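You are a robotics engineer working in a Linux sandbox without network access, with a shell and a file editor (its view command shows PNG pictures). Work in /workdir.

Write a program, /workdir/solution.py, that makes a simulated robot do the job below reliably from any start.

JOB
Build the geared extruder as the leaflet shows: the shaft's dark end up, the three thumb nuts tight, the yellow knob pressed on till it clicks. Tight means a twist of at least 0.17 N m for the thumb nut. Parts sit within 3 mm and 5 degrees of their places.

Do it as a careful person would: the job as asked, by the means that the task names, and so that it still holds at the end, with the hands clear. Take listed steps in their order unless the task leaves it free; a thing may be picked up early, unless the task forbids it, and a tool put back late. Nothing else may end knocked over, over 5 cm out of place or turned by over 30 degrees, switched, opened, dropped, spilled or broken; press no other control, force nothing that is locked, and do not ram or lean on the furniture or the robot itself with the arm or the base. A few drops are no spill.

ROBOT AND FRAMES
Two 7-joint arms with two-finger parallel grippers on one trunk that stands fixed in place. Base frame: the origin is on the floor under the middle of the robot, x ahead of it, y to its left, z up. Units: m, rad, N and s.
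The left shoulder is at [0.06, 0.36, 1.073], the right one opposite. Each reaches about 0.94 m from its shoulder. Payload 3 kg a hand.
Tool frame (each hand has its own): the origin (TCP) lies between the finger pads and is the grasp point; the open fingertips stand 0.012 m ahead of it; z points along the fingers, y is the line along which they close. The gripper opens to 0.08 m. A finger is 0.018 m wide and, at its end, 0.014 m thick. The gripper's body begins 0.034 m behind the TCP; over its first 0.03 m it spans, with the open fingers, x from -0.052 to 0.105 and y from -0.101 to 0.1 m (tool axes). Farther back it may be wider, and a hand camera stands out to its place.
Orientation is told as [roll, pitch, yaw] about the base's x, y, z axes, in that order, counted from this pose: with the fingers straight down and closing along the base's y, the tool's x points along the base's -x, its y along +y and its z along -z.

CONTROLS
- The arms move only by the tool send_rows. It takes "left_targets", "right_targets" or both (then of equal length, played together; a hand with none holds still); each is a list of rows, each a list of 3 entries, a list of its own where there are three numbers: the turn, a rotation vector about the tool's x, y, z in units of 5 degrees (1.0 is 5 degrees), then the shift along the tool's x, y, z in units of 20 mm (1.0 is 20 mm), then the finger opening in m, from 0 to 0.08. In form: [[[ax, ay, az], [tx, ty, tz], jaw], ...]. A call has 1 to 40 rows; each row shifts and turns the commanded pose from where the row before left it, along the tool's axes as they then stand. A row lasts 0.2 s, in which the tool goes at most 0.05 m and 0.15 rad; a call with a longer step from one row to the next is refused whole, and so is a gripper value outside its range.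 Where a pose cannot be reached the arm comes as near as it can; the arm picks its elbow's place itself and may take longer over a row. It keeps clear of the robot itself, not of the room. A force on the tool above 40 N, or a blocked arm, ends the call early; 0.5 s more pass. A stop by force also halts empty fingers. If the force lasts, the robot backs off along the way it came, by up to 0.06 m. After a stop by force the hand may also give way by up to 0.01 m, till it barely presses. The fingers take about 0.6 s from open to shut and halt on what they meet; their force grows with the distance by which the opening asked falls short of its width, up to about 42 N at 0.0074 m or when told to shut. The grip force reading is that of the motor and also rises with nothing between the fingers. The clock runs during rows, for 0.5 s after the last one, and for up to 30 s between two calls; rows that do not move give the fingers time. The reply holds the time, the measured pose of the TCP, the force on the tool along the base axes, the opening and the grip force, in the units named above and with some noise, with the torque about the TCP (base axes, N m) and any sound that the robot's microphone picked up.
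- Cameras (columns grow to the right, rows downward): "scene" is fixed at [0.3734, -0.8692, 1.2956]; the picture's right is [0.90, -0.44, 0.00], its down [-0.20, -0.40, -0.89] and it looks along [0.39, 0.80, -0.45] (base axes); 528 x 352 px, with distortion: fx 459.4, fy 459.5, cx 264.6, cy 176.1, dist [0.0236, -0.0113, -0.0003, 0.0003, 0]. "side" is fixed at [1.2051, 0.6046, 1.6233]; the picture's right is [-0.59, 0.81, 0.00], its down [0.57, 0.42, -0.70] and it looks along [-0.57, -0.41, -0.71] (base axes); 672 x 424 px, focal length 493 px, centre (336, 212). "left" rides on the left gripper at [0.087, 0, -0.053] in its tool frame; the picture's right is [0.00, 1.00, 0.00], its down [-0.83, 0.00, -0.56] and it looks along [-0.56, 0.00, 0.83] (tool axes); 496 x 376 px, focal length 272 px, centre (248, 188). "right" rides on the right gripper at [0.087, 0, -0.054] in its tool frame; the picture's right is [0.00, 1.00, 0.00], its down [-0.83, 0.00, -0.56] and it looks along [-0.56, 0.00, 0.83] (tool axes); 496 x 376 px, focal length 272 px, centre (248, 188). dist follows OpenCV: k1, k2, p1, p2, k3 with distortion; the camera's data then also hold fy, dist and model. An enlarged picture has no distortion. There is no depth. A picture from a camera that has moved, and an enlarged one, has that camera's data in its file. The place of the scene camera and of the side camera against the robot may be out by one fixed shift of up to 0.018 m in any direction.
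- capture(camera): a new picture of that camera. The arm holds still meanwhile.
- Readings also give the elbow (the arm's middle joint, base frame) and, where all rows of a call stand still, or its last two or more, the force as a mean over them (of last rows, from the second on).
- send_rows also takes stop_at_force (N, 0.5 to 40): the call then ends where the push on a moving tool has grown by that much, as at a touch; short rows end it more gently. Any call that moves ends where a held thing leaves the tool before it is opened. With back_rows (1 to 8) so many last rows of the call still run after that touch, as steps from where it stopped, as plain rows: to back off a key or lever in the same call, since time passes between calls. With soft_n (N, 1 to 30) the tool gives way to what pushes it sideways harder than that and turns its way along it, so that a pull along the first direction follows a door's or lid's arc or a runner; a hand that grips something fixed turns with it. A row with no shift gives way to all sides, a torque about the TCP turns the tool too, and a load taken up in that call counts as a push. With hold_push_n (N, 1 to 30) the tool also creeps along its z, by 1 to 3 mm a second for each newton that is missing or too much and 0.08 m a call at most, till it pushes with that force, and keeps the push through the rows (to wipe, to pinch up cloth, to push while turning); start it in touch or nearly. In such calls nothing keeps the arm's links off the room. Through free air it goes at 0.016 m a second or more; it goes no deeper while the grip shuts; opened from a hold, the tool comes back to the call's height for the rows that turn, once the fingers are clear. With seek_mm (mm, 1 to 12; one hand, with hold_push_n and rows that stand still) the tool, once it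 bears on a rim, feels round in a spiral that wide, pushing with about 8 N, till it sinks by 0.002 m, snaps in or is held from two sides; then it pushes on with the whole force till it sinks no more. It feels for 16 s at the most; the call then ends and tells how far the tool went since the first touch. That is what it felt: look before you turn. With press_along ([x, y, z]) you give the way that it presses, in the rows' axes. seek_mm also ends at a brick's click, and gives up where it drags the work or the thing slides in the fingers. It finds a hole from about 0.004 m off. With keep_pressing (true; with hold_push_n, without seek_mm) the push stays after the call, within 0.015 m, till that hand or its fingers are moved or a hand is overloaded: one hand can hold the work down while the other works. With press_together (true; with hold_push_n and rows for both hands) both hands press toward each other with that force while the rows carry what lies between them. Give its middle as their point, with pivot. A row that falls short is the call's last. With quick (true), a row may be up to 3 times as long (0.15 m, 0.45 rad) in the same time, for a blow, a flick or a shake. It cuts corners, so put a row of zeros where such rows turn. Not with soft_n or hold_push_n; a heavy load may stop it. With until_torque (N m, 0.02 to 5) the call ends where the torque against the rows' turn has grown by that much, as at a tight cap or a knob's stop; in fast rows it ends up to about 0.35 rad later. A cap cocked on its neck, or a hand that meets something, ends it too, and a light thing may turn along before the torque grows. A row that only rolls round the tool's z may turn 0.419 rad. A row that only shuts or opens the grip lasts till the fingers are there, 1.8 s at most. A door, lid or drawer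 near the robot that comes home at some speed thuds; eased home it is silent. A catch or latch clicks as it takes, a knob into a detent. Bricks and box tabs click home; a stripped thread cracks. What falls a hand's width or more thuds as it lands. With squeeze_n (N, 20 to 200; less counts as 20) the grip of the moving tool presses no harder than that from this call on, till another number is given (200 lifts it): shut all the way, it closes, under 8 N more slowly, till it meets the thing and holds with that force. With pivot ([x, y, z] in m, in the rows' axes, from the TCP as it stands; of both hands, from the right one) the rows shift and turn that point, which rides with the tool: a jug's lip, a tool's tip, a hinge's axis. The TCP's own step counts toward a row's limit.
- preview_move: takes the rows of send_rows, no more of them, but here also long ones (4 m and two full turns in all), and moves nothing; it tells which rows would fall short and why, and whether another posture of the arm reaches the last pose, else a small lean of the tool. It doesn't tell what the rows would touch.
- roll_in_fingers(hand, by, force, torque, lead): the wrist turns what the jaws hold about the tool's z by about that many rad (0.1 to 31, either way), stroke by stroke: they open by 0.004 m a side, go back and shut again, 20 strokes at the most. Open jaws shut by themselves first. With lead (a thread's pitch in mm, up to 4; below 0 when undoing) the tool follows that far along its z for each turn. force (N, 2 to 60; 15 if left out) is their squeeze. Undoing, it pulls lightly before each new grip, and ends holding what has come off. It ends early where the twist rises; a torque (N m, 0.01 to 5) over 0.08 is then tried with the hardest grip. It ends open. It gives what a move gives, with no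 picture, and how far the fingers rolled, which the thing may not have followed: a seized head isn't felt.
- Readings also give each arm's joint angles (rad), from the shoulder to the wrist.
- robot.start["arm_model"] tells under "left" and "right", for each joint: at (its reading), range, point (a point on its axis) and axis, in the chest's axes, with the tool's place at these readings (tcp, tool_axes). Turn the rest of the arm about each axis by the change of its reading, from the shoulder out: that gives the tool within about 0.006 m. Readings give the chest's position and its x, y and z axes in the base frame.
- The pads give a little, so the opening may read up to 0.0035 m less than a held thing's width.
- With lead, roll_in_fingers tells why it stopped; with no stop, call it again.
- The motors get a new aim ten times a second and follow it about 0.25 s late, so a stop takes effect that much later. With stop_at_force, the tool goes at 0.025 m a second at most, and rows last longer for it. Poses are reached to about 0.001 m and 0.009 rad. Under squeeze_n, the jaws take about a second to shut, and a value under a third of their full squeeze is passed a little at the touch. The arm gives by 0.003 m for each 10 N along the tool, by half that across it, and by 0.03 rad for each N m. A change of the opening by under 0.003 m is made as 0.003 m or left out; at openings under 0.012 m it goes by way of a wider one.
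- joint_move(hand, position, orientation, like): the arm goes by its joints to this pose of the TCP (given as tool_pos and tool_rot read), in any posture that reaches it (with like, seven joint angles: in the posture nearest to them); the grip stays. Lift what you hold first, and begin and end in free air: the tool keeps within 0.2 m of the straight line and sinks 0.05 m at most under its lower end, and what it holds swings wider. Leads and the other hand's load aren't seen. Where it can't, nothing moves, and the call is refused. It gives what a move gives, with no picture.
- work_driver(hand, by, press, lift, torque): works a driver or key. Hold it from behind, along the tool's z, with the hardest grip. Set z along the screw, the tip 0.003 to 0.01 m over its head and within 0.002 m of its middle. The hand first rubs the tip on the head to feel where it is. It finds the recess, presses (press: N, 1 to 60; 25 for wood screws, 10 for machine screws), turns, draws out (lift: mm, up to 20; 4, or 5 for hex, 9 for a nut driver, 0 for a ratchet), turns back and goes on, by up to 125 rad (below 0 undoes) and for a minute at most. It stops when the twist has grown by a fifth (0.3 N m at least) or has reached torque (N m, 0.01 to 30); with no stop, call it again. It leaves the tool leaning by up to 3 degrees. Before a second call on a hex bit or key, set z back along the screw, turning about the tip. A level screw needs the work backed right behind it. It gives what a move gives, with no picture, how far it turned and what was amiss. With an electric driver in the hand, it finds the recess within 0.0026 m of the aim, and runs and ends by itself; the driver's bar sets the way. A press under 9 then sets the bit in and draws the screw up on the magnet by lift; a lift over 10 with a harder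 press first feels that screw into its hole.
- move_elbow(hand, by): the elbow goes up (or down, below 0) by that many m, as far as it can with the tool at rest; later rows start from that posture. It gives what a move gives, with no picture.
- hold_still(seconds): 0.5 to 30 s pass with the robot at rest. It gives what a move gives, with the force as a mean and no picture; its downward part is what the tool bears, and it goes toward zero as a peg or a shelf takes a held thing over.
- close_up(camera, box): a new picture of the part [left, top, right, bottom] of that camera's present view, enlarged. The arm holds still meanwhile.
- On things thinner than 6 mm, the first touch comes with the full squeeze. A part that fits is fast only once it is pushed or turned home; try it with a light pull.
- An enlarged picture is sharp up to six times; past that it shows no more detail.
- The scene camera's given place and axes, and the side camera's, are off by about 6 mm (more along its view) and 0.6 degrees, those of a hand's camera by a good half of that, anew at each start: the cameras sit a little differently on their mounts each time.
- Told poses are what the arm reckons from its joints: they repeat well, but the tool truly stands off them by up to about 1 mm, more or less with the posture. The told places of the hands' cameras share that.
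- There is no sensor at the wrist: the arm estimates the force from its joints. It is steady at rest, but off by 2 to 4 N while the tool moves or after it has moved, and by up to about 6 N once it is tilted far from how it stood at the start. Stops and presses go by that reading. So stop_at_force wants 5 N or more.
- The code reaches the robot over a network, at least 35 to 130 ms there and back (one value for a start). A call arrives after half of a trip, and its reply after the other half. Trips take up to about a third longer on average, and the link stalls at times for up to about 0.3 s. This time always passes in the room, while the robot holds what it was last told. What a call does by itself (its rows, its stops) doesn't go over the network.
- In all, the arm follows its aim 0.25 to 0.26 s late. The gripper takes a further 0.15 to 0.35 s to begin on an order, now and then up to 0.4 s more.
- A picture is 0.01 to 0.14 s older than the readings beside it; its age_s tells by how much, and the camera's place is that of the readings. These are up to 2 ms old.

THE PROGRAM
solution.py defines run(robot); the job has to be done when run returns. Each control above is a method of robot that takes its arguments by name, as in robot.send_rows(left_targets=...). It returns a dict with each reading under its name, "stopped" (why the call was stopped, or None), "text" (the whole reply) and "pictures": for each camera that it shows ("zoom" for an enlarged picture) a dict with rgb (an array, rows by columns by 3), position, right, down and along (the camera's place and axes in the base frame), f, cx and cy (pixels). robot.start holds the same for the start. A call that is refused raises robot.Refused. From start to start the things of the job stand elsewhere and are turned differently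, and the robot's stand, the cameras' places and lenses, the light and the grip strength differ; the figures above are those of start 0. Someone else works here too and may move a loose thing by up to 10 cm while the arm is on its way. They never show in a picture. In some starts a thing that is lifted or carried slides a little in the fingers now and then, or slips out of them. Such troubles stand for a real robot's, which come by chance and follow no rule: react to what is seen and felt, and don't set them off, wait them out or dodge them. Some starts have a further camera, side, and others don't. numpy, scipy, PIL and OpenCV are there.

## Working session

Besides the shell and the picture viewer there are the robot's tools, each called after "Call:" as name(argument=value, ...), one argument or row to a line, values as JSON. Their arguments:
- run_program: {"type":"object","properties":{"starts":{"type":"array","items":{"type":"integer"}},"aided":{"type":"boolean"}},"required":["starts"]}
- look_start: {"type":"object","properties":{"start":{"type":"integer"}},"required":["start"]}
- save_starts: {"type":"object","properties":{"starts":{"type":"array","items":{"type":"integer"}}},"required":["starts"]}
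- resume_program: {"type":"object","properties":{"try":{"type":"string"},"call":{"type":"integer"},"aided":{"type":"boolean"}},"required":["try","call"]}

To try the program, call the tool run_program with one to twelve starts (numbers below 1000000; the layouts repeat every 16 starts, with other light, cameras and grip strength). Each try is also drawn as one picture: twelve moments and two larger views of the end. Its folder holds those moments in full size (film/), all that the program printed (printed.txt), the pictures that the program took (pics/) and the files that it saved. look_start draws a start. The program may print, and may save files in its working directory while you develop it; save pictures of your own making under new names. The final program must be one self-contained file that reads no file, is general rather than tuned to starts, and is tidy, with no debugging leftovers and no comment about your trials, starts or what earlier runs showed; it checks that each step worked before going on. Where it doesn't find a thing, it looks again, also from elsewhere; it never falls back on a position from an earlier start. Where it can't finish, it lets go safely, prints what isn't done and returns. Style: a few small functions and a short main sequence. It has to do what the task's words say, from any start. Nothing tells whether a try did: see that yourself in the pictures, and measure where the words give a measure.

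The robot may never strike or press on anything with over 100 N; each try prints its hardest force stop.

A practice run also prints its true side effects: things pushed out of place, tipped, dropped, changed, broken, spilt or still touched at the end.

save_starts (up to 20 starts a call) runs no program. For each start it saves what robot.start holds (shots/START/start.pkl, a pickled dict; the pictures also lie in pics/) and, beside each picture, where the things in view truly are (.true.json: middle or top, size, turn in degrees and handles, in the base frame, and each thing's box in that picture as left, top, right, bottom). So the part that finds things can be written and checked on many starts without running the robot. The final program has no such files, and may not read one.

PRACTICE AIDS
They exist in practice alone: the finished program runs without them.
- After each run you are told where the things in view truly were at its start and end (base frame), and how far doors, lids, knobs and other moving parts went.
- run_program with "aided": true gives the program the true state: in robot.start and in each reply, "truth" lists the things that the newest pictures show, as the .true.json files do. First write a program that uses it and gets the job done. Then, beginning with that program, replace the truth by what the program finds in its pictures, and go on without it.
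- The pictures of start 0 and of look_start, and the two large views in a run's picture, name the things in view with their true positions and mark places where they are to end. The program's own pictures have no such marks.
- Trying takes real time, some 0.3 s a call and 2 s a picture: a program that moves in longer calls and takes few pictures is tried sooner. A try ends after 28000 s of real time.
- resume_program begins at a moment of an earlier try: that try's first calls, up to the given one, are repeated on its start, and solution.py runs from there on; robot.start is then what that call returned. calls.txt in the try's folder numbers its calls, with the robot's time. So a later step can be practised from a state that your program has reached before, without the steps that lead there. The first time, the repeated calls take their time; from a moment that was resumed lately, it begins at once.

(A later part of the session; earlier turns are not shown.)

View /workdir/pics/a.png

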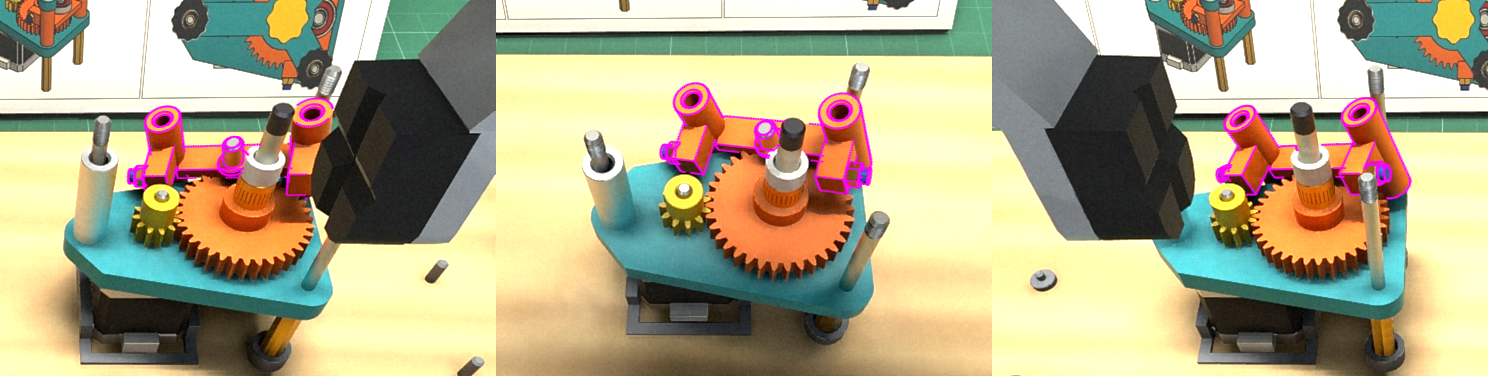

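```bash
cd /workdir; for s in 103 91 99 85 108; do echo "== $s"; dev/lg 040_start$s | grep -v "feel\|nut left\|stroked" | grep -B7 -A3 "^The " | sed 's/ tcp.*//' | cut -c1-120; done
```

```text
== 103
 lean [-0.17 0. 0. ] drop 4.0
 lined 6 [-0.1 0.2 0.2] [0.1 -0.1 0.3] F [-0.7, -1.7, 0.7] w 0.0203 g26 c476
 slid [0.1 0. 1.1] [0. -0.1 -0.3] F [-0.1, -2.1, 3.9] w 0.0203 g26 c477
 [call 480 stopped: stopped in row 15 (left hand): the force on the tool passed its limit at 51 N]
 shoved [0.2 0.7 2.3] [0. 0. -0.] F [-1.0, -1.4, 2.8] w 0.0207 g26 c480
 f096_bearing score 0.36 moved [0.05 0.87 14.15] tilt 11.1
 seated at [-0.92 0.13 14.14]
The bearing: it is not in its place.
 [call 489 says: left (row 4: the arm is stretched; short by 0.02 m and 0.0 rad)]
 [call 496 says: right (row 4: the arm is stretched; short by 0.011 m and 0.0 rad)]
 v098_bearing score 0.87 weight 58 at [793.8 -13.9 854.3] tilt 30.4 low 106.1
bearing direct right cost 7.2 g 3.9 tilt 30>0 lean 26>4 w22
 f099_bearing score 0.52 moved [0.2 0.08 0.15] tilt 30.9
 f100_base score 0.54 moved [0.45 0.25 0.27] tilt 0.4
 f101_shaft score 0.47 moved [-0. 0. -0.03] tilt 0.5
 f102_bearing score 0.80 moved [0.28 0.35 0.61] tilt 0.2
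 in hand [-0.48 0.1 -0.58] [-0.05 -0.02 -0.51]
The bearing: it has turned in the fingers.
 set down [0.2 -0.3 0.3] [0.2 -0.1 -0.2] F [-0.4, -1.0, 1.1] w 0.0203 g26 c514
 [call 520 says: left (row 4: the arm is stretched; short by 0.01 m and 0.0 rad)]
 v104_bearing score 0.63 weight 33 at [641.8 -14.9 743.6] tilt 16.4 low -2.4
bearing direct right cost 7.2 g 4.9 tilt 16>0 lean 1>16 w22
 f105_bearing score 0.72 moved [-0.11 0.42 -0.55] tilt 0.1
The bearing: the fingers cannot get round it.
 [call 540 says: left (row 4: the arm is stretched; short by 0.011 m and 0.0 rad)]
 v107_bearing score 0.74 weight 29 at [641.9 -14.7 743. ] tilt 10.6 low -2.2
 [call 580 says: left (row 4: the arm is stretched; short by 0.011 m and 0.0 rad)]
== 91
== checkpoint 0 call 145 t 266
bearing direct right cost 6.8 g 3.6 tilt 0>0 lean 8>8 w22
 f028_bearing score 0.53 moved [-0.71 0.95 0.71] tilt 0.9
 f030_bearing score 0.66 moved [-0.53 0.4 0.89] tilt 0.4
 in hand [-0.51 0.53 -0.83] [0. -0.07 -0.21]
The bearing: it has turned in the fingers.
 set down [0. 0.2 -0.1] [0.2 -0.3 0.1] F [-1.6, 0.5, 2.4] w 0.0207 g34 c160
 v032_bearing score 0.87 weight 116 at [643. -176. 744.] tilt 0.0 low 0.8
bearing direct right cost 4.8 g 2.6 tilt 0>0 lean 0>0 w22
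== 99
 f099_bearing score 0.70 moved [-0.28 -0.02 0.06] tilt 1.7
 seated at [0.02 -0.28 0.06]
== checkpoint 11 call 478 t 821
thumb nut direct right cost 3.8 g 1.1 tilt 0>1 lean 29>29 w23
 f100_nut score 0.60 moved [0.46 0.38 -1.08] tilt 0.0
 f102_nut score 0.43 moved [-0.09 0.07 0.23] tilt 0.7
 in hand [-0.1 0.11 -0.21] [-0.14 -0.03 -0.26]
The thumb nut: it has turned in the fingers.
 set down [-0.4 0.1 0.7] [0.1 0.2 0. ] F [-1.1, -0.2, 3.2] w 0.0225 g36 c494
 v104_nut score 0.95 weight 1 at [643.5 65.3 747. ] tilt 0.0 low 1.7
 v106_nut score 0.81 weight 84 at [643.1 65.1 747.2] tilt 0.0 low 1.9
--
== checkpoint 12 call 670 t 1143
thumb nut staging right cost 19.0 g 3.2 tilt 180>105 lean 52>23 w23
 f140_nut score 0.62 moved [0. 0.44 -0.02] tilt 179.4
 set down [0.1 -0.2 0.7] [-0.3 -0.1 -0.1] F [-0.1, -0.8, 5.7] w 0.0225 g36 c682
 v141_nut score 0.38 weight 4 at [652.5 -64.1 760.9] tilt 3.3 low 15.2
 v142_nut score 0.79 weight 22 at [662.5 -59.6 748.1] tilt 0.0 low 2.8
 v143_nut score 0.53 weight 16 at [662.2 -60. 748.2] tilt 12.5 low 1.5
The thumb nut: it does not come to stand upright.
 v145_nut score 0.90 weight 21 at [662.8 -59.6 747.4] tilt 0.0 low 2.1
thumb nut direct left cost 1.1 g 0.8 tilt 0>0 lean 0>0 w23
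 f146_nut score 0.60 moved [0.07 -0.06 -0.58] tilt 0.3
== 85
 seated at [-0.06 0.26 0.05]
== checkpoint 3 call 246 t 459
pinion staging left cost 22.2 g 4.0 tilt 107>34 lean 12>61 w14
 f048_pinion score 0.58 moved [0.97 -0.11 0.17] tilt 104.9
 set down [0.2 0.2 -0.1] [0.1 -0.1 -0.1] F [1.4, -0.5, 1.4] w 0.0126 g40 c256
 v049_pinion score 0.87 weight 100 at [635.5 -93.1 749.4] tilt 0.0 low 0.4
 v050_pinion score 0.58 weight 5 at [635.1 -93.2 749.7] tilt 1.8 low 0.4
The pinion: it does not come to stand upright.
 [call 275 says: left (row 4: the arm is stretched; short by 0.011 m and 0.0 rad)]
 v052_pinion score 0.57 weight 13 at [635.2 -93. 749.8] tilt 3.4 low 0.3
pinion direct left cost 2.1 g 1.4 tilt 3>0 lean 5>8 w14
== 108
== checkpoint 3 call 247 t 448
pinion staging right cost 14.9 g 2.5 tilt 107>34 lean 12>61 w14
 f048_pinion score 0.54 moved [0.15 0.58 -0.58] tilt 104.6
 set down [-0.1 0. -0.3] [0.3 -0.1 0. ] F [1.2, 1.4, 3.1] w 0.0126 g35 c257
 v049_pinion score 0.84 weight 43 at [641.1 155.2 749.4] tilt 0.0 low 0.4
pinion direct left cost 2.1 g 1.4 tilt 0>0 lean 8>8 w14
 f050_pinion score 0.36 moved [-0. 0.1 -0.06] tilt 0.8
The pinion: it is not in the fingers.
 [call 277 says: left (row 4: the arm is stretched; short by 0.012 m and 0.0 rad)]
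 v052_pinion score 0.00 weight -1 at [643.4 147. 775.3] tilt 69.2 low 23.7
 v054_pinion score 0.83 weight 130 at [665. 214.7 749.5] tilt 0.0 low 0.5
```

```bash
cd /workdir/dev; wc -l *.py; cat geo.py arm.py
```

```text
   180 arm.py
   168 bench.py
     6 build.py
    44 campaign1.py
    35 campaign2.py
   132 dbg.py
     4 ed.py
   274 geo.py
    16 inh.py
    86 kit.py
    66 lib.py
    23 m_base.py
    35 m_fing.py
    32 m_he.py
    50 m_parts.py
    22 main.py
    25 meas.py
    14 off.py
    12 ortho.py
   110 plan.py
   176 sight.py
    24 st.py
     4 stub.py
    14 t_asm.py
    19 t_cov.py
    12 t_dbg.py
    13 t_edge.py
    11 t_ex.py
    26 t_hand.py
    21 t_inh.py
    25 t_insp.py
    25 t_loc.py
     9 t_log.py
    10 t_one.py
    11 t_path.py
    36 t_plan.py
    26 t_pose.py
    18 t_push.py
    18 t_scan.py
    22 t_sep.py
    16 t_spots.py
    17 t_surv.py
    11 t_table.py
    12 t_trk.py
    30 t_tune.py
    15 t_why.py
    14 truthy.py
   539 work.py
    34 x_lean.py
  2542 total
from collections import namedtuple
from contextlib import suppress
from functools import cache
from itertools import chain, islice, product

import cv2
import numpy as np
from numpy.linalg import inv, norm
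from scipy.spatial.transform import Rotation

MM = 1e-3
X, Y, Z = np.eye(3)


def unit(v):
    return v / (norm(v, axis=-1, keepdims=True) + 1e-12)


def pose(at=(0, 0, 0), turn=(0, 0, 0)):
    T = np.eye(4)
    turn = np.asarray(turn, float)
    T[:3, :3] = turn if turn.ndim == 2 else Rotation.from_rotvec(turn).as_matrix()
    T[:3, 3] = at
    return T


def apply(T, points):
    return points @ T[:3, :3].T + T[:3, 3]


def turn_of(T):
    return Rotation.from_matrix(T[:3, :3]).as_rotvec()


def nudged(T, step):
    return pose(T[:3, 3] + step[:3], Rotation.from_rotvec(step[3:]).as_matrix() @ T[:3, :3])


def gap_between(A, B):
    return np.r_[B[:3, 3] - A[:3, 3], turn_of(B @ inv(A))]


def ring(n=32, radii=(1,), phases=None):
    phases = np.arange(len(radii)) / len(radii) if phases is None else np.array(phases)
    a = 2 * np.pi * (np.arange(n)[:, None] + phases).ravel() / n
    return np.tile(radii, n)[:, None] * np.c_[np.cos(a), np.sin(a)]


def hull(*discs):
    points = np.vstack([ring(24) * r + (x, y) for x, y, r in discs]).astype(np.float32)
    return cv2.convexHull(points)[:, 0].astype(float)


FACETS = np.vstack([np.c_[ring(24), np.zeros(24)], Z, -Z])


def lathe(profile, outline=ring(), at=(0, 0, 0), turn=(0, 0, 0), solid=True):
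    T = pose(np.array(at) * MM, turn)
    local = np.array([np.c_[outline * r, np.full(len(outline), z)] for r, z in profile]) * MM
    V = apply(T, local)
    W = np.roll(V, -1, 1)
    N = unit(np.cross(W[:-1] - V[1:], W[1:] - V[:-1]))
    edges = np.vstack([np.concatenate(e, -1).reshape(-1, 12) for e in (
        (V[1:-1], W[1:-1], N[:-1], N[1:]), (V[:-1], V[1:], np.roll(N, 1, 1), N))])
    normals = FACETS @ T[:3, :3].T
    planes = np.c_[normals, -(V.reshape(-1, 3) @ normals.T).max(0)]
    return edges[np.sum(edges[:, 6:9] * edges[:, 9:], 1) < 0.9999], planes if solid else None


def tube(r, z0, z1, bore=0, edge=0, lead=0, **place):
    mouth = [(0, z0)] if not bore else [(bore, (z0 + z1) / 2), (bore, z0 + lead), (bore + lead, z0)]
    half = mouth + [(r - edge, z0), (r, z0 + edge)]
    return lathe(list(dict.fromkeys(half + [(a, z0 + z1 - z) for a, z in half[::-1]][:-1])) + [(half[0][0], z0 + z1 - half[0][1])], **place)


def slab(outline, z0, z1, **place):
    middle = outline.mean(0)
    at = np.array(place.pop("at", (0, 0, 0))) + pose(turn=place.get("turn", (0, 0, 0)))[:3, :2] @ middle
    return lathe([(0, z0), (1, z0), (1, z1), (0, z1)], outline - middle, at, **place)


def box(x0, x1, y0, y1, z0, z1, **place):
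    return slab(np.array([(x0, y0), (x1, y0), (x1, y1), (x0, y1)], float), z0, z1, **place)


def mark(r, z, side=1, **place):
    return lathe([(r + .01, z), (r, z), (r, z - .01 * side)][::side], solid=False, **place)


def depth_in(planes, points):
    return -(planes[..., :3] @ points.T + planes[..., 3:]).max(1)


def cloud_of(pieces, pitch=5 * MM):
    points = []
    for edges, planes in pieces:
        if planes is not None:
            low, high = edges[:, :3].min(0), edges[:, :3].max(0)
            count = int(norm(edges[:, 3:6] - edges[:, :3], axis=1).max() / (pitch / 3)) + 2
            top = np.mgrid[low[0]:high[0]:pitch, low[1]:high[1]:pitch, high[2] - 1e-5:high[2]:1].reshape(3, -1).T
            points += [np.linspace(edges[:, :3], edges[:, 3:6], count).reshape(-1, 3), top[depth_in(planes[None], top)[0] > 0]]
    points = np.vstack(points)
    points = points[np.argsort(-points[:, 2] - norm(points[:, :2], axis=1) / 2)]
    return points[np.unique(np.floor(points / (pitch / 2)), axis=0, return_index=True)[1]]


def shape_of(*pieces, spacing=1.0):
    rows = []
    for edges, own in pieces:
        a, b = edges[:, :3], edges[:, 3:6]
        length = norm(b - a, axis=1)
        count = np.ceil(length / (spacing * MM)).astype(int)
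        k = np.repeat(np.arange(len(a)), count)
        share = (np.arange(len(k)) - (np.cumsum(count) - count)[k] + .5) / count[k]
        p, n1, n2 = a[k] + (b - a)[k] * share[:, None], edges[k, 6:9], edges[k, 9:]
        keep = np.ones(len(k), bool)
        others = np.array([q for _, q in pieces if q is not None and q is not own])
        if own is not None and len(others):
            u, v, w = ((depth_in(others, p + .2 * MM * unit(d)) > 0).any(0) for d in (n1 - n2, n2 - n1, n1 + n2))
            keep = np.where(np.sum(n1 * n2, 1) > .8, ~w, (w == (u | v)) & ~(u & v))
        rows.append(np.c_[p, unit(b - a)[k], n1, n2, length[k] / count[k] / MM][keep])
    return Shape(np.vstack(rows), np.array([p for _, p in pieces if p is not None]))


def joined(members):
    rows = [np.c_[apply(T, s.points), s.tangents @ T[:3, :3].T, s.n1 @ T[:3, :3].T, s.n2 @ T[:3, :3].T, s.weights] for s, T in members]
    return Shape(np.vstack(rows), np.vstack([s.planes @ inv(T) for s, T in members]))


class Shape:
    def __init__(self, rows, planes):
        self.planes = planes
        self.points, self.tangents, self.n1, self.n2 = np.split(rows[:, :12], 4, 1)
        self.weights = rows[:, 12]
        self.sharp = np.sum(self.n1 * self.n2, 1) < .8
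        self.middle = (self.points.min(0) + self.points.max(0)) / 2
        self.radius = norm(self.points - self.middle, axis=1).max()

    def hides(self, points, eye, grow):
        start = (self.planes[..., :3] @ points.T + self.planes[..., 3:] - grow).astype(np.float32)
        end = (self.planes[..., :3] @ eye + self.planes[..., 3] - grow).astype(np.float32)[..., None]
        t = start / (start - end + 1e-12)
        enter = np.where(start > 0, np.where(end > 0, 2, t), 0).max(1)
        leave = np.where(end > 0, t, 1).min(1)
        return (enter < leave).any(0)

    def seen_from(self, eye):
        ray = eye - self.points
        f1, f2 = np.sum(ray * self.n1, 1) > 0, np.sum(ray * self.n2, 1) > 0
        k = np.flatnonzero((f1 != f2) | (self.sharp & f1))
        return k[~self.hides(self.points[k], eye, -.9 * MM)]


def distinct(pixels):
    pixels = np.rint(pixels).astype(np.int32)
    _, first, back = np.unique(pixels @ (1, 2 ** 20), return_index=True, return_inverse=True)
    return pixels[first], back


class View:
    def __init__(self, picture, T):
        self.rgb, self.T, self.f = picture["rgb"], T, picture["f"]
        self.centre = np.array([picture["cx"], picture["cy"]]) - .5
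        self.log = cv2.GaussianBlur(np.log(self.rgb.astype(np.float32) + 20), (0, 0), .8)
        self.blockers, self.grains = [], {}

    def shift(self, T):
        self.T, self.blockers = T @ self.T, [(shape, T @ S) for shape, S in self.blockers]

    def project(self, points):
        q = apply(inv(self.T), points)
        return self.centre + self.f * q[..., :2] / np.maximum(q[..., 2:], MM)

    def holds(self, uv, margin=3):
        return np.all((uv >= margin) & (uv < np.array(self.rgb.shape[1::-1]) - 1 - margin), -1)

    def outline(self, shape, T, others=()):
        eye = self.T[:3, 3]
        k = shape.seen_from(apply(inv(T), eye))
        k = k[self.holds(self.project(apply(T, shape.points[k])))]
        for other, S in [*(b for b in self.blockers if b[0] is not shape), *others]:
            k = k[~other.hides(apply(inv(S) @ T, shape.points[k]), apply(inv(S), eye), .4 * MM)]
        points = apply(T, shape.points[k])
        uv = self.project(points)
        along = self.project(points + MM * shape.tangents[k] @ T[:3, :3].T) - uv
        return k, uv, unit(along), shape.weights[k] * norm(along, axis=1) * norm(points - eye, axis=1) / (self.f * MM)

    def colours(self, shape, T):
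        eye, middle = self.T[:3, 3], apply(T, shape.middle)
        behind = middle + shape.radius * (unit(middle - eye) + grid((1, 1, 0), .08) @ self.T[:3, :3].T)
        uv = self.project(behind)
        u, v = np.rint(uv[shape.hides(apply(inv(T), behind), apply(inv(T), eye), -.7 * MM) & self.holds(uv)]).astype(int).T
        return self.log[v, u]

    def grain(self, shrink):
        if shrink not in self.grains:
            small = cv2.blur(self.log, (shrink | 1, shrink | 1))[::shrink, ::shrink]
            small = cv2.GaussianBlur(small, (0, 0), .7)
            slope = (cv2.Sobel(small, -1, 1, 0) + 1j * cv2.Sobel(small, -1, 0, 1)) / 8
            self.grains[shrink] = np.pad((slope ** 2).sum(2) / ((abs(slope) ** 2).sum(2) + .04 ** 2), 1).astype(np.complex64)
        return self.grains[shrink]

    def match(self, shape, T, shifts, blur, others=()):
        _, uv, along, weight = self.outline(shape, T, others)
        middle = apply(T, shape.middle)
        shrink = max(1, round(blur * self.f / norm(middle - self.T[:3, 3])))
        grain = self.grain(shrink)
        cells, cell = distinct(uv / shrink)
        moves, move = distinct((self.project(middle + shifts) - self.project(middle)) / shrink)
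        template = np.zeros(len(cells), np.complex64)
        np.add.at(template, cell, weight * (along @ (1, -1j)) ** 2)
        column, row = ((moves[:, k, None] + cells[:, k] + 1).clip(0, grain.shape[1 - k] - 1) for k in range(2))
        return -(grain.take(row * grain.shape[1] + column) @ template).real[move], weight.sum()

    def edges_across(self, uv, along, reach):
        across = np.c_[-along[:, 1], along[:, 0]]
        s = np.arange(-reach - 4, reach + 5)
        line = uv[:, None] + s[:, None] * across[:, None]
        grids = [(line + t * along[:, None]).astype(np.float32) for t in (-2, 0, 2)]
        strip = sum(cv2.remap(self.log, g, None, cv2.INTER_LINEAR, borderMode=cv2.BORDER_REPLICATE) for g in grids) / 3
        g = norm(strip[:, 2:] - strip[:, :-2], axis=2)
        left, mid, right = g[:, 2:-4], g[:, 3:-3], g[:, 4:-2]
        peak = (mid > left) & (mid >= right)
        offset = s[4:-4] + np.where(peak, .5 * (right - left) / (2 * mid - left - right + 1e-9), 0)
        height = mid - np.minimum(g[:, :-6], g[:, 6:])
        return across, offset, peak * height ** 2 / (height ** 2 + .055 ** 2) * (height > .025)


def normal_terms(view, shape, T, blur, others=()):
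    k, uv, along, weight = view.outline(shape, T, others)
    if len(k) < 5:
        return np.zeros((0, 7)), np.zeros(0), np.zeros(0), 0, 0
    points = apply(T, shape.points[k])
    q = apply(inv(view.T), points)
    scale = view.f / q[:, 2]
    sigma = max(1., blur * np.median(scale))
    across, offset, strength = view.edges_across(uv, along, int(2.5 * sigma + 1))
    share = strength * np.exp(-.5 * (offset / sigma) ** 2)
    mass = share.sum(1)
    miss = (share * offset).sum(1) / (mass + 1e-9) / scale
    normal = np.c_[across, -np.sum(across * q[:, :2], 1) / q[:, 2]] @ view.T[:3, :3].T
    swelling = np.sum(normal * (points - apply(T, shape.middle)), 1) / shape.radius
    J = np.c_[normal, np.cross(points - T[:3, 3], normal), swelling]
    w = weight * mass / (mass + .3) / (sigma / scale + .3 * MM) ** 2
    facing = weight * (across @ ring(12)[:6].T).T ** 4
    weakest = np.min(facing @ share.max(1) / (facing.sum(1) + 1e-9))
    return J, miss, w, weakest * weight.sum(), weight.sum()


def fit(views, shape, T, spread, blurs, others=(), anchor=None):
    prior = T if anchor is None else pose(anchor, T[:3, :3])
    for blur in blurs:
        gap = np.r_[gap_between(T, prior), 0]
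        A = np.diag(np.maximum(np.r_[np.repeat(spread, 6 // len(spread)), .15 * MM], abs(gap) / 2) ** -2.)
        b, found, total = A @ gap, 0, 0
        for view in views:
            J, miss, w, hit, length = normal_terms(view, shape, T, blur * MM, others)
            A, b = A + J.T @ (J * w[:, None]), b + J.T @ (w * miss)
            found, total = found + hit, total + length
        T = nudged(T, np.linalg.solve(A, b)[:6])
    return T, found / (total + 1e-9)


def grid(reach, step):
    axes = [np.arange(-int(r / step), int(r / step) + 1) * step for r in reach]
    return np.stack(np.meshgrid(*axes), -1).reshape(-1, 3)


def ranked(views, shape, guesses, reach, blur, others=()):
    shifts, found = grid(reach, blur), []
    for T in guesses:
        hits, length = map(sum, zip(*(view.match(shape, T, shifts, blur, others) for view in views)))
        found.append((hits.max() / np.sqrt(length + 10), pose(shifts[hits.argmax()]) @ T))
    return sorted(found, key=lambda item: -item[0])
from geo import *
from dbg import note  #D

UPPER_ARM, FOREARM, FOREARM_BEND, WRIST_OFFSET, WRIST_HEIGHT = .3266, .3928, .2116, .088, .207
FINGERS_DOWN = np.diag([-1., 1., -1., 1.])
FINGERTIP = 12.4 * MM
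STILL = [[0, 0, 0], [0, 0, 0]]
FINGER = [(9, 14.2, -6.5, 12.4), (9.5, 17.5, -12, -6.5), (10, 21.5, -18, -12), (11, 27, -34, -18)]
BODY = [(-17.5, 17.5, -102, 102, -55, -33.8), (-30, 30, -102, 102, -110, -55), (-52, -28, -18, 18, -85, -44.5),
        (0, 70, -17, 17, -110, -60), (70, 112, -22, 22, -90, -50), (-55, 55, -55, 55, -260, -105)]
Posture = namedtuple("Posture", "stretch roll bend spin")


def dot(a, b):
    return np.sum(a * b, -1, keepdims=True)


def camera_pose(picture):
    axes = np.c_[picture["right"], picture["down"], picture["along"]]
    return pose(picture["position"], Rotation.from_matrix(axes).as_matrix())


def hand_boxes(jaw):
    w = jaw / 2 / MM
    finger = [(-x, x, w, w + y, z0, z1) for x, y, z0, z1 in FINGER]
    return np.array(finger + BODY).reshape(-1, 3, 2) * MM


def hand_corners(jaw):
    corners = np.array([c for spans in hand_boxes(jaw) for c in product(*spans)])
    return np.vstack([corners, corners * (1, -1, 1)])


def hand_clearance(tools, jaw, points, enough=.01):
    lowest = (tools[:, 2, :3] @ hand_corners(jaw).T + tools[:, 2, 3:]).min()
    points = points[points[:, 2] > lowest - enough].astype(np.float32)
    back = inv(tools).astype(np.float32)
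    x, y, z = (back[:, k, :3] @ points.T + back[:, k, 3:] for k in range(3))
    y, gap = abs(y), np.full(len(tools), enough)
    for (x0, x1), (y0, y1), (z0, z1) in hand_boxes(jaw).tolist():
        outside = np.maximum(np.maximum(abs(x - (x0 + x1) / 2) - (x1 - x0) / 2, abs(y - (y0 + y1) / 2) - (y1 - y0) / 2),
                             abs(z - (z0 + z1) / 2) - (z1 - z0) / 2)
        gap = np.minimum(gap, outside.min(1, initial=enough))
    return gap


class Arm:
    def __init__(self, robot, name):
        self.robot, self.name, self.reading = robot, name, robot.start
        self.side = 1 if name == "left" else -1
        self.shoulder = np.add(robot.start["chest position"], robot.start["arm_model"][name]["point"][0])
        self.jaw = float(min(.08, self.width))
        self.lens = robot.start["pictures"][name]
        self.mount = inv(self.tool) @ camera_pose(self.lens)
        self.trim, self.aim, self.clicks = np.eye(4), self.tool, 0

    @property
    def tool(self):
        turn = Rotation.from_euler("xyz", self.reading[self.name + "_tool_rot"]).as_matrix()
        return pose(self.reading[self.name + "_tool_pos"], turn) @ FINGERS_DOWN

    @property
    def width(self):
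        return self.reading[self.name + "_width"]

    @property
    def is_twisted(self):
        joints = self.reading[self.name + "_joint angles"]
        return abs(joints[2]) > (1.2 if self.jaw else 1.7) or abs(joints[6] - self.posture(self.tool).spin) > 1.5

    def call(self, control, **args):
        reply = getattr(self.robot, control)(**args)
        if self.name + "_tool_pos" in reply:
            self.reading = reply
        self.clicks += any("heard" in line and ("snap" in line or "click" in line) for line in reply["text"].splitlines())
        return reply

    def wrist(self, at, axis):
        centre = at - WRIST_HEIGHT * axis
        forearm = centre - self.shoulder
        for _ in range(4):
            back = unit(dot(forearm, axis) * axis - forearm)
            span = centre + WRIST_OFFSET * back - self.shoulder
            d = norm(span, axis=-1, keepdims=True)
            dip = np.arccos(np.clip((d * d + FOREARM ** 2 - UPPER_ARM ** 2) / (2 * d * FOREARM), -1, 1)) + FOREARM_BEND
            forearm = np.cos(dip) * span / d + np.sin(dip) * unit(dot(span / d, Z) * span / d - Z)
        return forearm, back, d

    def posture(self, T):
        x, y, axis, at = np.moveaxis(T[..., :3, :], -1, 0)
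        forearm, back, stretch = self.wrist(at, axis)
        across = unit(np.cross(Z, forearm))
        roll = np.arctan2(dot(axis, across), dot(axis, np.cross(across, forearm)))
        bend = np.arctan2(-dot(forearm, back), dot(forearm, axis))
        spin = (self.side * np.arctan2(dot(back, y), dot(back, x)) + 3.93) % (2 * np.pi) - 3.93
        return Posture(*np.array([stretch, roll, bend, spin])[..., 0])

    def strain(self, T):
        stretch, roll, bend, spin = self.posture(T)
        over = np.array([(stretch - .68) / .034, (abs(roll) - 1.3) / 1.1, (.55 - bend) / .27, (abs(spin + .785) - 2.1) / .4]).clip(0)
        return np.where(over.max(0) < 1, (over ** 2).sum(0), np.inf)

    def posed(self, at, axis, spin):
        back = self.wrist(np.asarray(at, float), axis)[1]
        return pose(at, np.c_[back, np.cross(axis, back), axis]) @ pose(turn=-self.side * spin * Z)

    def path(self, A, B, step):
        start, end = (np.array([T[:3, 3], self.wrist(T[:3, 3], T[:3, 2])[0], self.posture(T)[1:]]) for T in (A, B))
        gap, swing = gap_between(A, B), (end - start)[2]
        straight = max(norm(gap[3:]), abs(swing[0])) < .5
        count = max(norm(gap[:3]) / step, norm(gap[3:] if straight else swing) / min(.4, 5 * step))
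        shares = np.linspace(0, 1, int(count) + 2)[1:]
        if straight:
            return [nudged(A, s * gap) for s in shares]
        poses = []
        for at, forearm, (roll, bend, spin) in start + shares[:-1, None, None] * (end - start):
            wrist = pose(turn=roll * unit(forearm)) @ pose(turn=bend * unit(np.cross(Z, forearm)))
            poses.append(self.posed(at, apply(wrist, unit(forearm)), spin))
        return poses + [B]

    def rows(self, poses, stretch=1):
        rows = []
        for T in poses:
            step = gap_between(self.aim, T)
            count = int(max(norm(step[:3]) / .048, norm(step[3:]) / .145) / stretch) + 1
            for _ in range(count):
                shift, turn = step.reshape(2, 3) @ self.aim[:3, :3] / count
                rows.append([(turn / np.radians(5)).tolist(), (shift / .02).tolist(), self.jaw])
                self.aim = nudged(self.aim, step / count)
        return rows

    def send(self, rows, steer=True, **options):
        for k in range(0, len(rows), 40):
            stopped = self.call("send_rows", **{self.name + "_targets": rows[k:k + 40]}, **options)["stopped"]
            if stopped:
                break
        error = gap_between(self.aim, self.tool)
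        astray = "hold_push_n" in options or norm(error[:3]) > .002 or norm(error[3:]) > .02
        self.aim = nudged(self.aim, error * (1 if stopped or astray and steer else .4 * steer * any(row[:2] != STILL for row in rows)))
        return stopped

    def move(self, *goals, step=.04, **options):
        ends = [self.aim, *goals]
        return self.send(self.rows([T for A, B in zip(ends, goals) for T in self.path(A, B, step)]), **options)

    def press(self, force, poses=None):
        down = (-self.aim[2, :3]).tolist()
        return self.send(self.rows(poses or [self.aim] * 3), hold_push_n=force, press_along=down)

    def braced(self, T, force):
        outward = unit((T[:3, 3] - self.shoulder) * (1, 1, 0))
        return nudged(T, force * np.r_[-.09 * MM * outward, .0004 * np.cross(Z, outward)])

    def shove(self, force, free=0):
        depths = np.arange(2 * MM, free + .03, 2 * MM)
        poses = [self.braced(pose(-d * Z) @ self.aim, np.clip((d - free) / (.3 * MM), 0, force + 8)) for d in depths]
        return self.send(self.rows(poses), stop_at_force=force)

    def wait(self, rows=2, **options):
        return self.send([STILL + [self.jaw]] * rows, **options)

    def grip(self, jaw, **options):
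        self.jaw = float(np.clip(jaw, 0, .08))
        return self.wait(1, **options)

    def untwist(self, T):
        turn = Rotation.from_matrix((T @ FINGERS_DOWN)[:3, :3]).as_euler("xyz")
        like = [0, .3, 0, 1.9, 0, 1, float(self.posture(T).spin)]
        with suppress(self.robot.Refused):
            self.call("joint_move", hand=self.name, position=T[:3, 3].tolist(), orientation=turn.tolist(), like=like)
            self.aim = self.tool

    def picture(self, points):
        height, width = self.lens["rgb"].shape[:2]
        size = np.array([width, height])
        uv = View(self.lens, self.tool @ self.mount @ self.trim).project(points)
        half = size / 2 * np.clip((np.ptp(uv, axis=0) / size).max(), 1 / 6, 1)
        middle = np.clip((uv.min(0) + uv.max(0)) / 2, half, size - half)
        box = [int(round(v)) for v in (*(middle - half), *(middle + half))]
        return self.call("close_up", camera=self.name, box=box)["pictures"]["zoom"]
```

```bash
cd /workdir/dev; cat kit.py plan.py
```

```text
from geo import *

POSTS = [(24, 28), (24, -28), (-62, 0)]
POST_TOP, SHAFT_TOP, BOARD_TOP, TABLE_TOP = 52.7, 56, -49, -58
Grip = namedtuple("Grip", "x y bottom top width heading")


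def rotations(count):
    return np.array([pose(turn=2 * np.pi * k / count * Z) for k in range(count)])


class Kind:
    def __init__(self, name, tint, *pieces, grips=(), count=1, spins=48, reversible=False, mirrors=False):
        self.name, self.tint, self.count = name, np.array(tint), count
        self.tint_spread = (.24 if mirrors else .13, .13 + .15 * tint[1], .4)
        self.shape, self.grips = shape_of(*pieces), [Grip(*grip) for grip in grips]
        self.spins, self.reversible = rotations(spins), reversible
        self.phases = rotations(4 * spins)[:4 if 1 < spins < 48 else 1]
        self.height = self.shape.points[:, 2].max()
        self.cloud = cloud_of(pieces)
        if len(self.phases) > 1:
            rim = pieces[0][0][:, :3] / MM
            pieces = tube(norm(rim[:, :2], axis=1).mean(), rim[:, 2].min(), rim[:, 2].max()), *pieces[1:]
        self.rough = shape_of(*pieces, spacing=2)
        leans = np.radians(range(0, 91 if reversible else 181 if spins > 1 else 360, 15))
        self.attitudes = np.vstack([rotations(max(1, round(24 * np.sin(a))) if spins > 1 else 24) @ self.resting(pose(turn=a * Y)) for a in leans])
        foot = norm(self.shape.points[self.shape.points[:, 2] < .3 * MM, :2], axis=1).max() if spins > 1 else 0
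        self.tipping = np.arctan(foot / (.6 * self.height))

    def resting(self, T):
        return pose(-np.r_[apply(T, self.shape.middle)[:2], apply(T, self.shape.points)[:, 2].min()]) @ T

    def likeness(self, colours):
        tint = colours @ np.array([[1, 0, 0], [-1, 1, 1], [0, -1, 0]], np.float32)
        return np.exp(-.5 * np.sum(((tint - self.tint) / self.tint_spread) ** 2, -1))


def lobed(n, r, depth):
    return ring(n, r - depth * np.sin(np.pi * np.arange(0, 48, n) / 48) ** 2)


def toothed(n, tip, root):
    return ring(n, (root, tip, tip, root), (-.32, -.1, .1, .32))


def stud(r, z0, z1, edge, at):
    return lathe([(0, z0), (r, z0), (r, z1 - edge), (r - edge, z1), (0, z1)], ring(16), at=(*at, 0))


def cover_arm(x, y):
    return slab(hull((3, 0, 9), (np.hypot(x, y), 0, 9)), 0, 9, turn=np.arctan2(y, x) * Z), mark(3.3, 9, at=(x, y, 0))


def idler_end(side):
    outlet = dict(at=(-16, 0, 22.6), turn=-side * np.pi / 2 * X)
    return (tube(6.95, 0, 36.6, 3.3, lead=.8, at=(0, 28 * side, 0)), box(-20.9, -3, 28 * side - 4.9, 28 * side + 4.9, 17, 27.6),
            slab(ring(6, phases=[.5]) * 4.2, 32.9, 37.1, **outlet), tube(2.75, 37.1, 39.9, **outlet))


BASE = Kind("base", (-.62, 0, 4.9), slab(hull(*[(x, y, 10) for x, y in POSTS], (-57, 22, 0), (-57, -22, 0)), -9, 0), mark(11.2, 0),
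            *[stud(2.8, 0, POST_TOP, 1, at) for at in POSTS], tube(5.1, 0, 1, at=(-35, 0, 0)), stud(2.5, 1, 21, .8, (-35, 0)), spins=1)
BEARING = Kind("bearing", (.35, .11, 4.5), tube(11, 0, 7, 4.15, .25, .6), mark(5.8, 7), mark(9.3, 7), mark(5.8, 0, -1), mark(9.3, 0, -1),
               grips=[(0, 0, 0, 7, 22, 0)], count=3, reversible=True)
SHAFT = Kind("shaft", (.03, .14, 4.2), tube(3.9, 0, 62, edge=.9), mark(3.92, 54), grips=[(0, 0, 30, 62, 7.8, 0)], mirrors=True)
GEAR = Kind("large gear", (.58, .56, 4.6), slab(toothed(35, 27.4, 24.5), 0, 8.2), tube(9.8, 8.2, 16, 4.1, lead=.8),
            grips=[(0, 0, 8.2, 16, 19.6, 0), (0, 0, 0, 8.2, 54.6, 0)], spins=35)
PINION = Kind("pinion", (.19, .88, 4.6), slab(toothed(11, 9.7, 6.9), 0, 8.2), tube(7, 8.2, 18, 2.7, lead=.7), grips=[(0, 0, 8.2, 18, 14, a) for a in (0, 11, 22)], spins=11)
ROLLER = Kind("brass roller", (.24, .7, 4.4), tube(7, 0, 11, 4.15, lead=.9), grips=[(0, 0, 0, 11, 14, 0)], reversible=True)
SLEEVE = Kind("nylon sleeve", (.08, .12, 4.8), tube(7, 0, 8, 4.1, lead=.9), grips=[(0, 0, 0, 8, 14, 0)], reversible=True)
SPACER = Kind("long spacer", (.05, .13, 4.6), tube(7, 0, 36.6, 3.3, lead=.8), grips=[(0, 0, 0, 36.6, 14, 0)], reversible=True, mirrors=True)
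IDLER = Kind("idler bridge", (.55, .5, 4.55), box(-6.9, 6, -23, 23, 12, 16.6), tube(6, 16.6, 18.4, at=(-4.3, 0, 0)), stud(3.9, 18.4, 27.9, 1, (-4.3, 0)),
             *idler_end(1), *idler_end(-1), spins=1,
             grips=[(0, 0, 0, 36.6, 69.9, a) for a in (0, 180)] + [(0, y, 0, 36.6, 13.9, a) for y in (28, -28) for a in range(0, 360, 30)])
COVER = Kind("cover", (-.62, 0, 4.95), tube(17, 0, 9), mark(11.2, 9), *[piece for at in POSTS for piece in cover_arm(*at)], spins=1,
             grips=[(*unit(np.array(at)) * 31, 0, 9, 18, np.degrees(np.arctan2(at[1], at[0])) + a) for at in POSTS for a in (0, 180)])
NUT = Kind("thumb nut", (.05, .08, 3.95), slab(lobed(12, 12, 1), 4.9, 13.9), tube(6.9, 0, 4.9), mark(4.6, 13.9), grips=[(0, 0, 4.9, 13.9, 23.4, 15)], count=3, spins=12)
KNOB = Kind("knob", (.18, .92, 4.95), slab(lobed(8, 13.55, 1.95), 8, 17), tube(8, 0, 8), grips=[(0, 0, 8, 17, 25.2, 22.5)], spins=8)
KINDS = [COVER, GEAR, IDLER, KNOB, BEARING, NUT, PINION, ROLLER, SLEEVE, SHAFT, SPACER]

HOLDERS = [(-140, -50, 7, 6), (-200, -50, 7, 6), (-260, -50, 7, 6), (-320, -50, 10, 16), (-310, 60, 6, 6), (-310, 5, 6, 6), (-225, 25, 12, 6),
           (-145, 15, 6, 6), (110, 18, 3, 8), (110, -38, 3, 8), (175, -50, 3, 8)]
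BOARD = box(-362, 338, -106, 124, TABLE_TOP, BOARD_TOP)
JIG = [BOARD, box(-57, -13, -22, 22, BOARD_TOP, -9), box(171, 180, 26, 54, BOARD_TOP, BOARD_TOP + 10), box(243, 253, 5, 75, BOARD_TOP, BOARD_TOP + 10),
       *[tube(r, BOARD_TOP, BOARD_TOP + h, at=(x, y, 0)) for x, y, r, h in HOLDERS],
       *[tube(3, BOARD_TOP, BOARD_TOP + 12, at=(x, y, 0)) for x, y, _, _ in HOLDERS], *[tube(6, BOARD_TOP, -9, at=(*at, 0)) for at in POSTS[:2]]]
JIG_CLOUD, FIXTURES = cloud_of(JIG), [shape_of(piece, spacing=50) for piece in JIG[1:]]
from arm import *
from kit import *

GAP, LEAFLET = 1.8 * MM, .16
PITCHES = np.radians([0, 180] + [sign * a for a in (4, 8, 12, 16, 22, 29, 36, 44, 52, *range(62, 175, 11)) for sign in (1, -1)])
DEPTHS = (1.5, 2.7, 3.4, 4.2, 5.3, 7, 8.3, 9.5, 11, 13, 15, 18, 25)
FLIP = pose(turn=np.pi * X)
Grasp = namedtuple("Grasp", "cost tool width")
Plan = namedtuple("Plan", "cost arm grasp start goal")


def raised(T, height):
    return pose(height * Z) @ T


def turned(T, angle, about):
    return pose(about, angle * Z) @ pose(-about) @ T


def tilt_of(T):
    return np.arccos(np.clip(T[..., 2, 2], -1, 1))


def crowding(gap, least=.7 * MM):
    return np.where(gap > least, (2 * MM / np.maximum(gap, .5 * MM)) ** 2, np.inf)


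def grip_top(grip):
    return pose(np.array([grip.x, grip.y, grip.top]) * MM, np.radians(grip.heading) * Z)


@cache
def grasps_of(kind, grip, pitch):
    top, lean = grip_top(grip), pose(turn=pitch * Y) @ FINGERS_DOWN @ pose(-FINGERTIP * Z)
    shifts = product(np.arange(-7.5, 8, 2.5), [0], 9 * abs(np.sin(pitch)) - np.array(DEPTHS))
    tools = top @ np.array([pose(np.array(shift) * MM) for shift in shifts]) @ lean
    line = apply(top, -np.arange(.125, grip.top - grip.bottom, .25)[:, None] * Z * MM)
    found = []
    for tool, gap in zip(tools, hand_clearance(tools, grip.width * MM + 2 * GAP, kind.cloud)):
        across, _, along = apply(inv(tool), line).T / MM
        held = (abs(across) < 8.5) & (along > -5) & (along < 12.4)
        if held.sum() >= 11 and along[held].min() < 10:
            cover = (18 / held.sum()) ** 2 + (2 / (12.4 - along[held].min())) ** 2 + (across[held].mean() / 7) ** 2
            lever = norm(apply(inv(tool), kind.shape.middle)[:2]) / .02
            found.append(Grasp(float(cover + crowding(gap) / 2 + lever), tool, grip.width * MM))
    return sorted(found, key=lambda grasp: grasp.cost)


def alike(kind, T):
    poses = T @ kind.spins
    return np.vstack([poses, poses @ pose(kind.height * Z) @ FLIP]) if kind.reversible else poses


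class Room:
    def __init__(self, board, things, near):
        points = np.vstack([apply(board, JIG_CLOUD), *[apply(t.T, t.kind.cloud) for t in things]])
        distance = norm(points[:, :2] - near[:2], axis=1)
        self.board, self.points = board, points[(distance < .06) | (distance < .2) & (np.arange(len(points)) % 3 == 0)]

    def clearance(self, tools, jaw, enough=.008):
        local = inv(self.board) @ tools
        x, y, z = (local[:, :3, :3] @ hand_corners(jaw).T + local[:, :3, 3:]).transpose(1, 0, 2)
        height = z - TABLE_TOP * MM
        leaflet = np.where(height < .32, LEAFLET + .4 * height - y, 1)
        return np.minimum(hand_clearance(tools, jaw, self.points, enough), np.min([height, leaflet, .65 - abs(x)], (0, 2)))

    def cheapest(self, tools, jaw, costs, limit, least=.7 * MM):
        order = np.argsort(costs)
        best, choice = limit, None
        for k in np.array_split(order, len(order) // 12 + 1):
            k = k[costs[k] < best]
            total = costs[k] + crowding(self.clearance(tools[k], jaw), least) if len(k) else []
            for j in np.argsort(total):
                way_out = np.array([raised(tools[k[j]], h) for h in (.005, .012, .025, .04, .06)])
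                if total[j] < best and self.clearance(way_out, jaw).min() > least:
                    best, choice = total[j], k[j]
        return best, choice


def effort(arm, tools, lean=.6, twist=0):
    costs = ((np.pi - tilt_of(tools)) / lean) ** 2 + (tools[:, 2, 1] / .15) ** 2
    fair = (tools[:, 2, 2] < -.45) & (abs(tools[:, 2, 1]) < .45)
    if fair.any():
        twisted = tools[fair]
        twisted[:, :3, :3] = pose(turn=twist * Z)[:3, :3] @ twisted[:, :3, :3]
        costs[fair] += arm.strain(np.array([tools[fair], raised(tools[fair], .1), twisted])).max(0)
    return np.where(fair, costs, np.inf)


def best_plan(arms, kind, starts, here, goals, goal_costs, there, twist=0, limit=40):
    def efforts(arm, tool):
        return effort(arm, starts @ tool, .75), goal_costs + effort(arm, goals @ tool, .55, twist)

    ways = []
    for grip, pitch, arm in product(kind.grips, PITCHES, arms):
        picks, places = efforts(arm, grip_top(grip) @ pose(turn=pitch * Y) @ FINGERS_DOWN @ pose(-.01 * Z))
        ways.append((picks.min() + places.min(), arm, grip, pitch))
    best = Plan(limit, None, None, None, None)
    for least, arm, grip, pitch in sorted(ways, key=lambda way: way[0]):
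        for grasp in grasps_of(kind, grip, pitch) if least < best.cost else ():
            jaw, spare = grasp.width + 2 * GAP, best.cost - grasp.cost
            if least >= spare:
                break
            picks, places = efforts(arm, grasp.tool)
            pick_cost, start = here.cheapest(starts @ grasp.tool, jaw, picks, spare - places.min())
            if start is not None:
                place_cost, goal = there.cheapest(goals @ grasp.tool, jaw, places, spare - pick_cost)
                if goal is not None:
                    best = Plan(grasp.cost + pick_cost + place_cost, arm, grasp, starts[start], goals[goal])
    return best if best.arm else None
```

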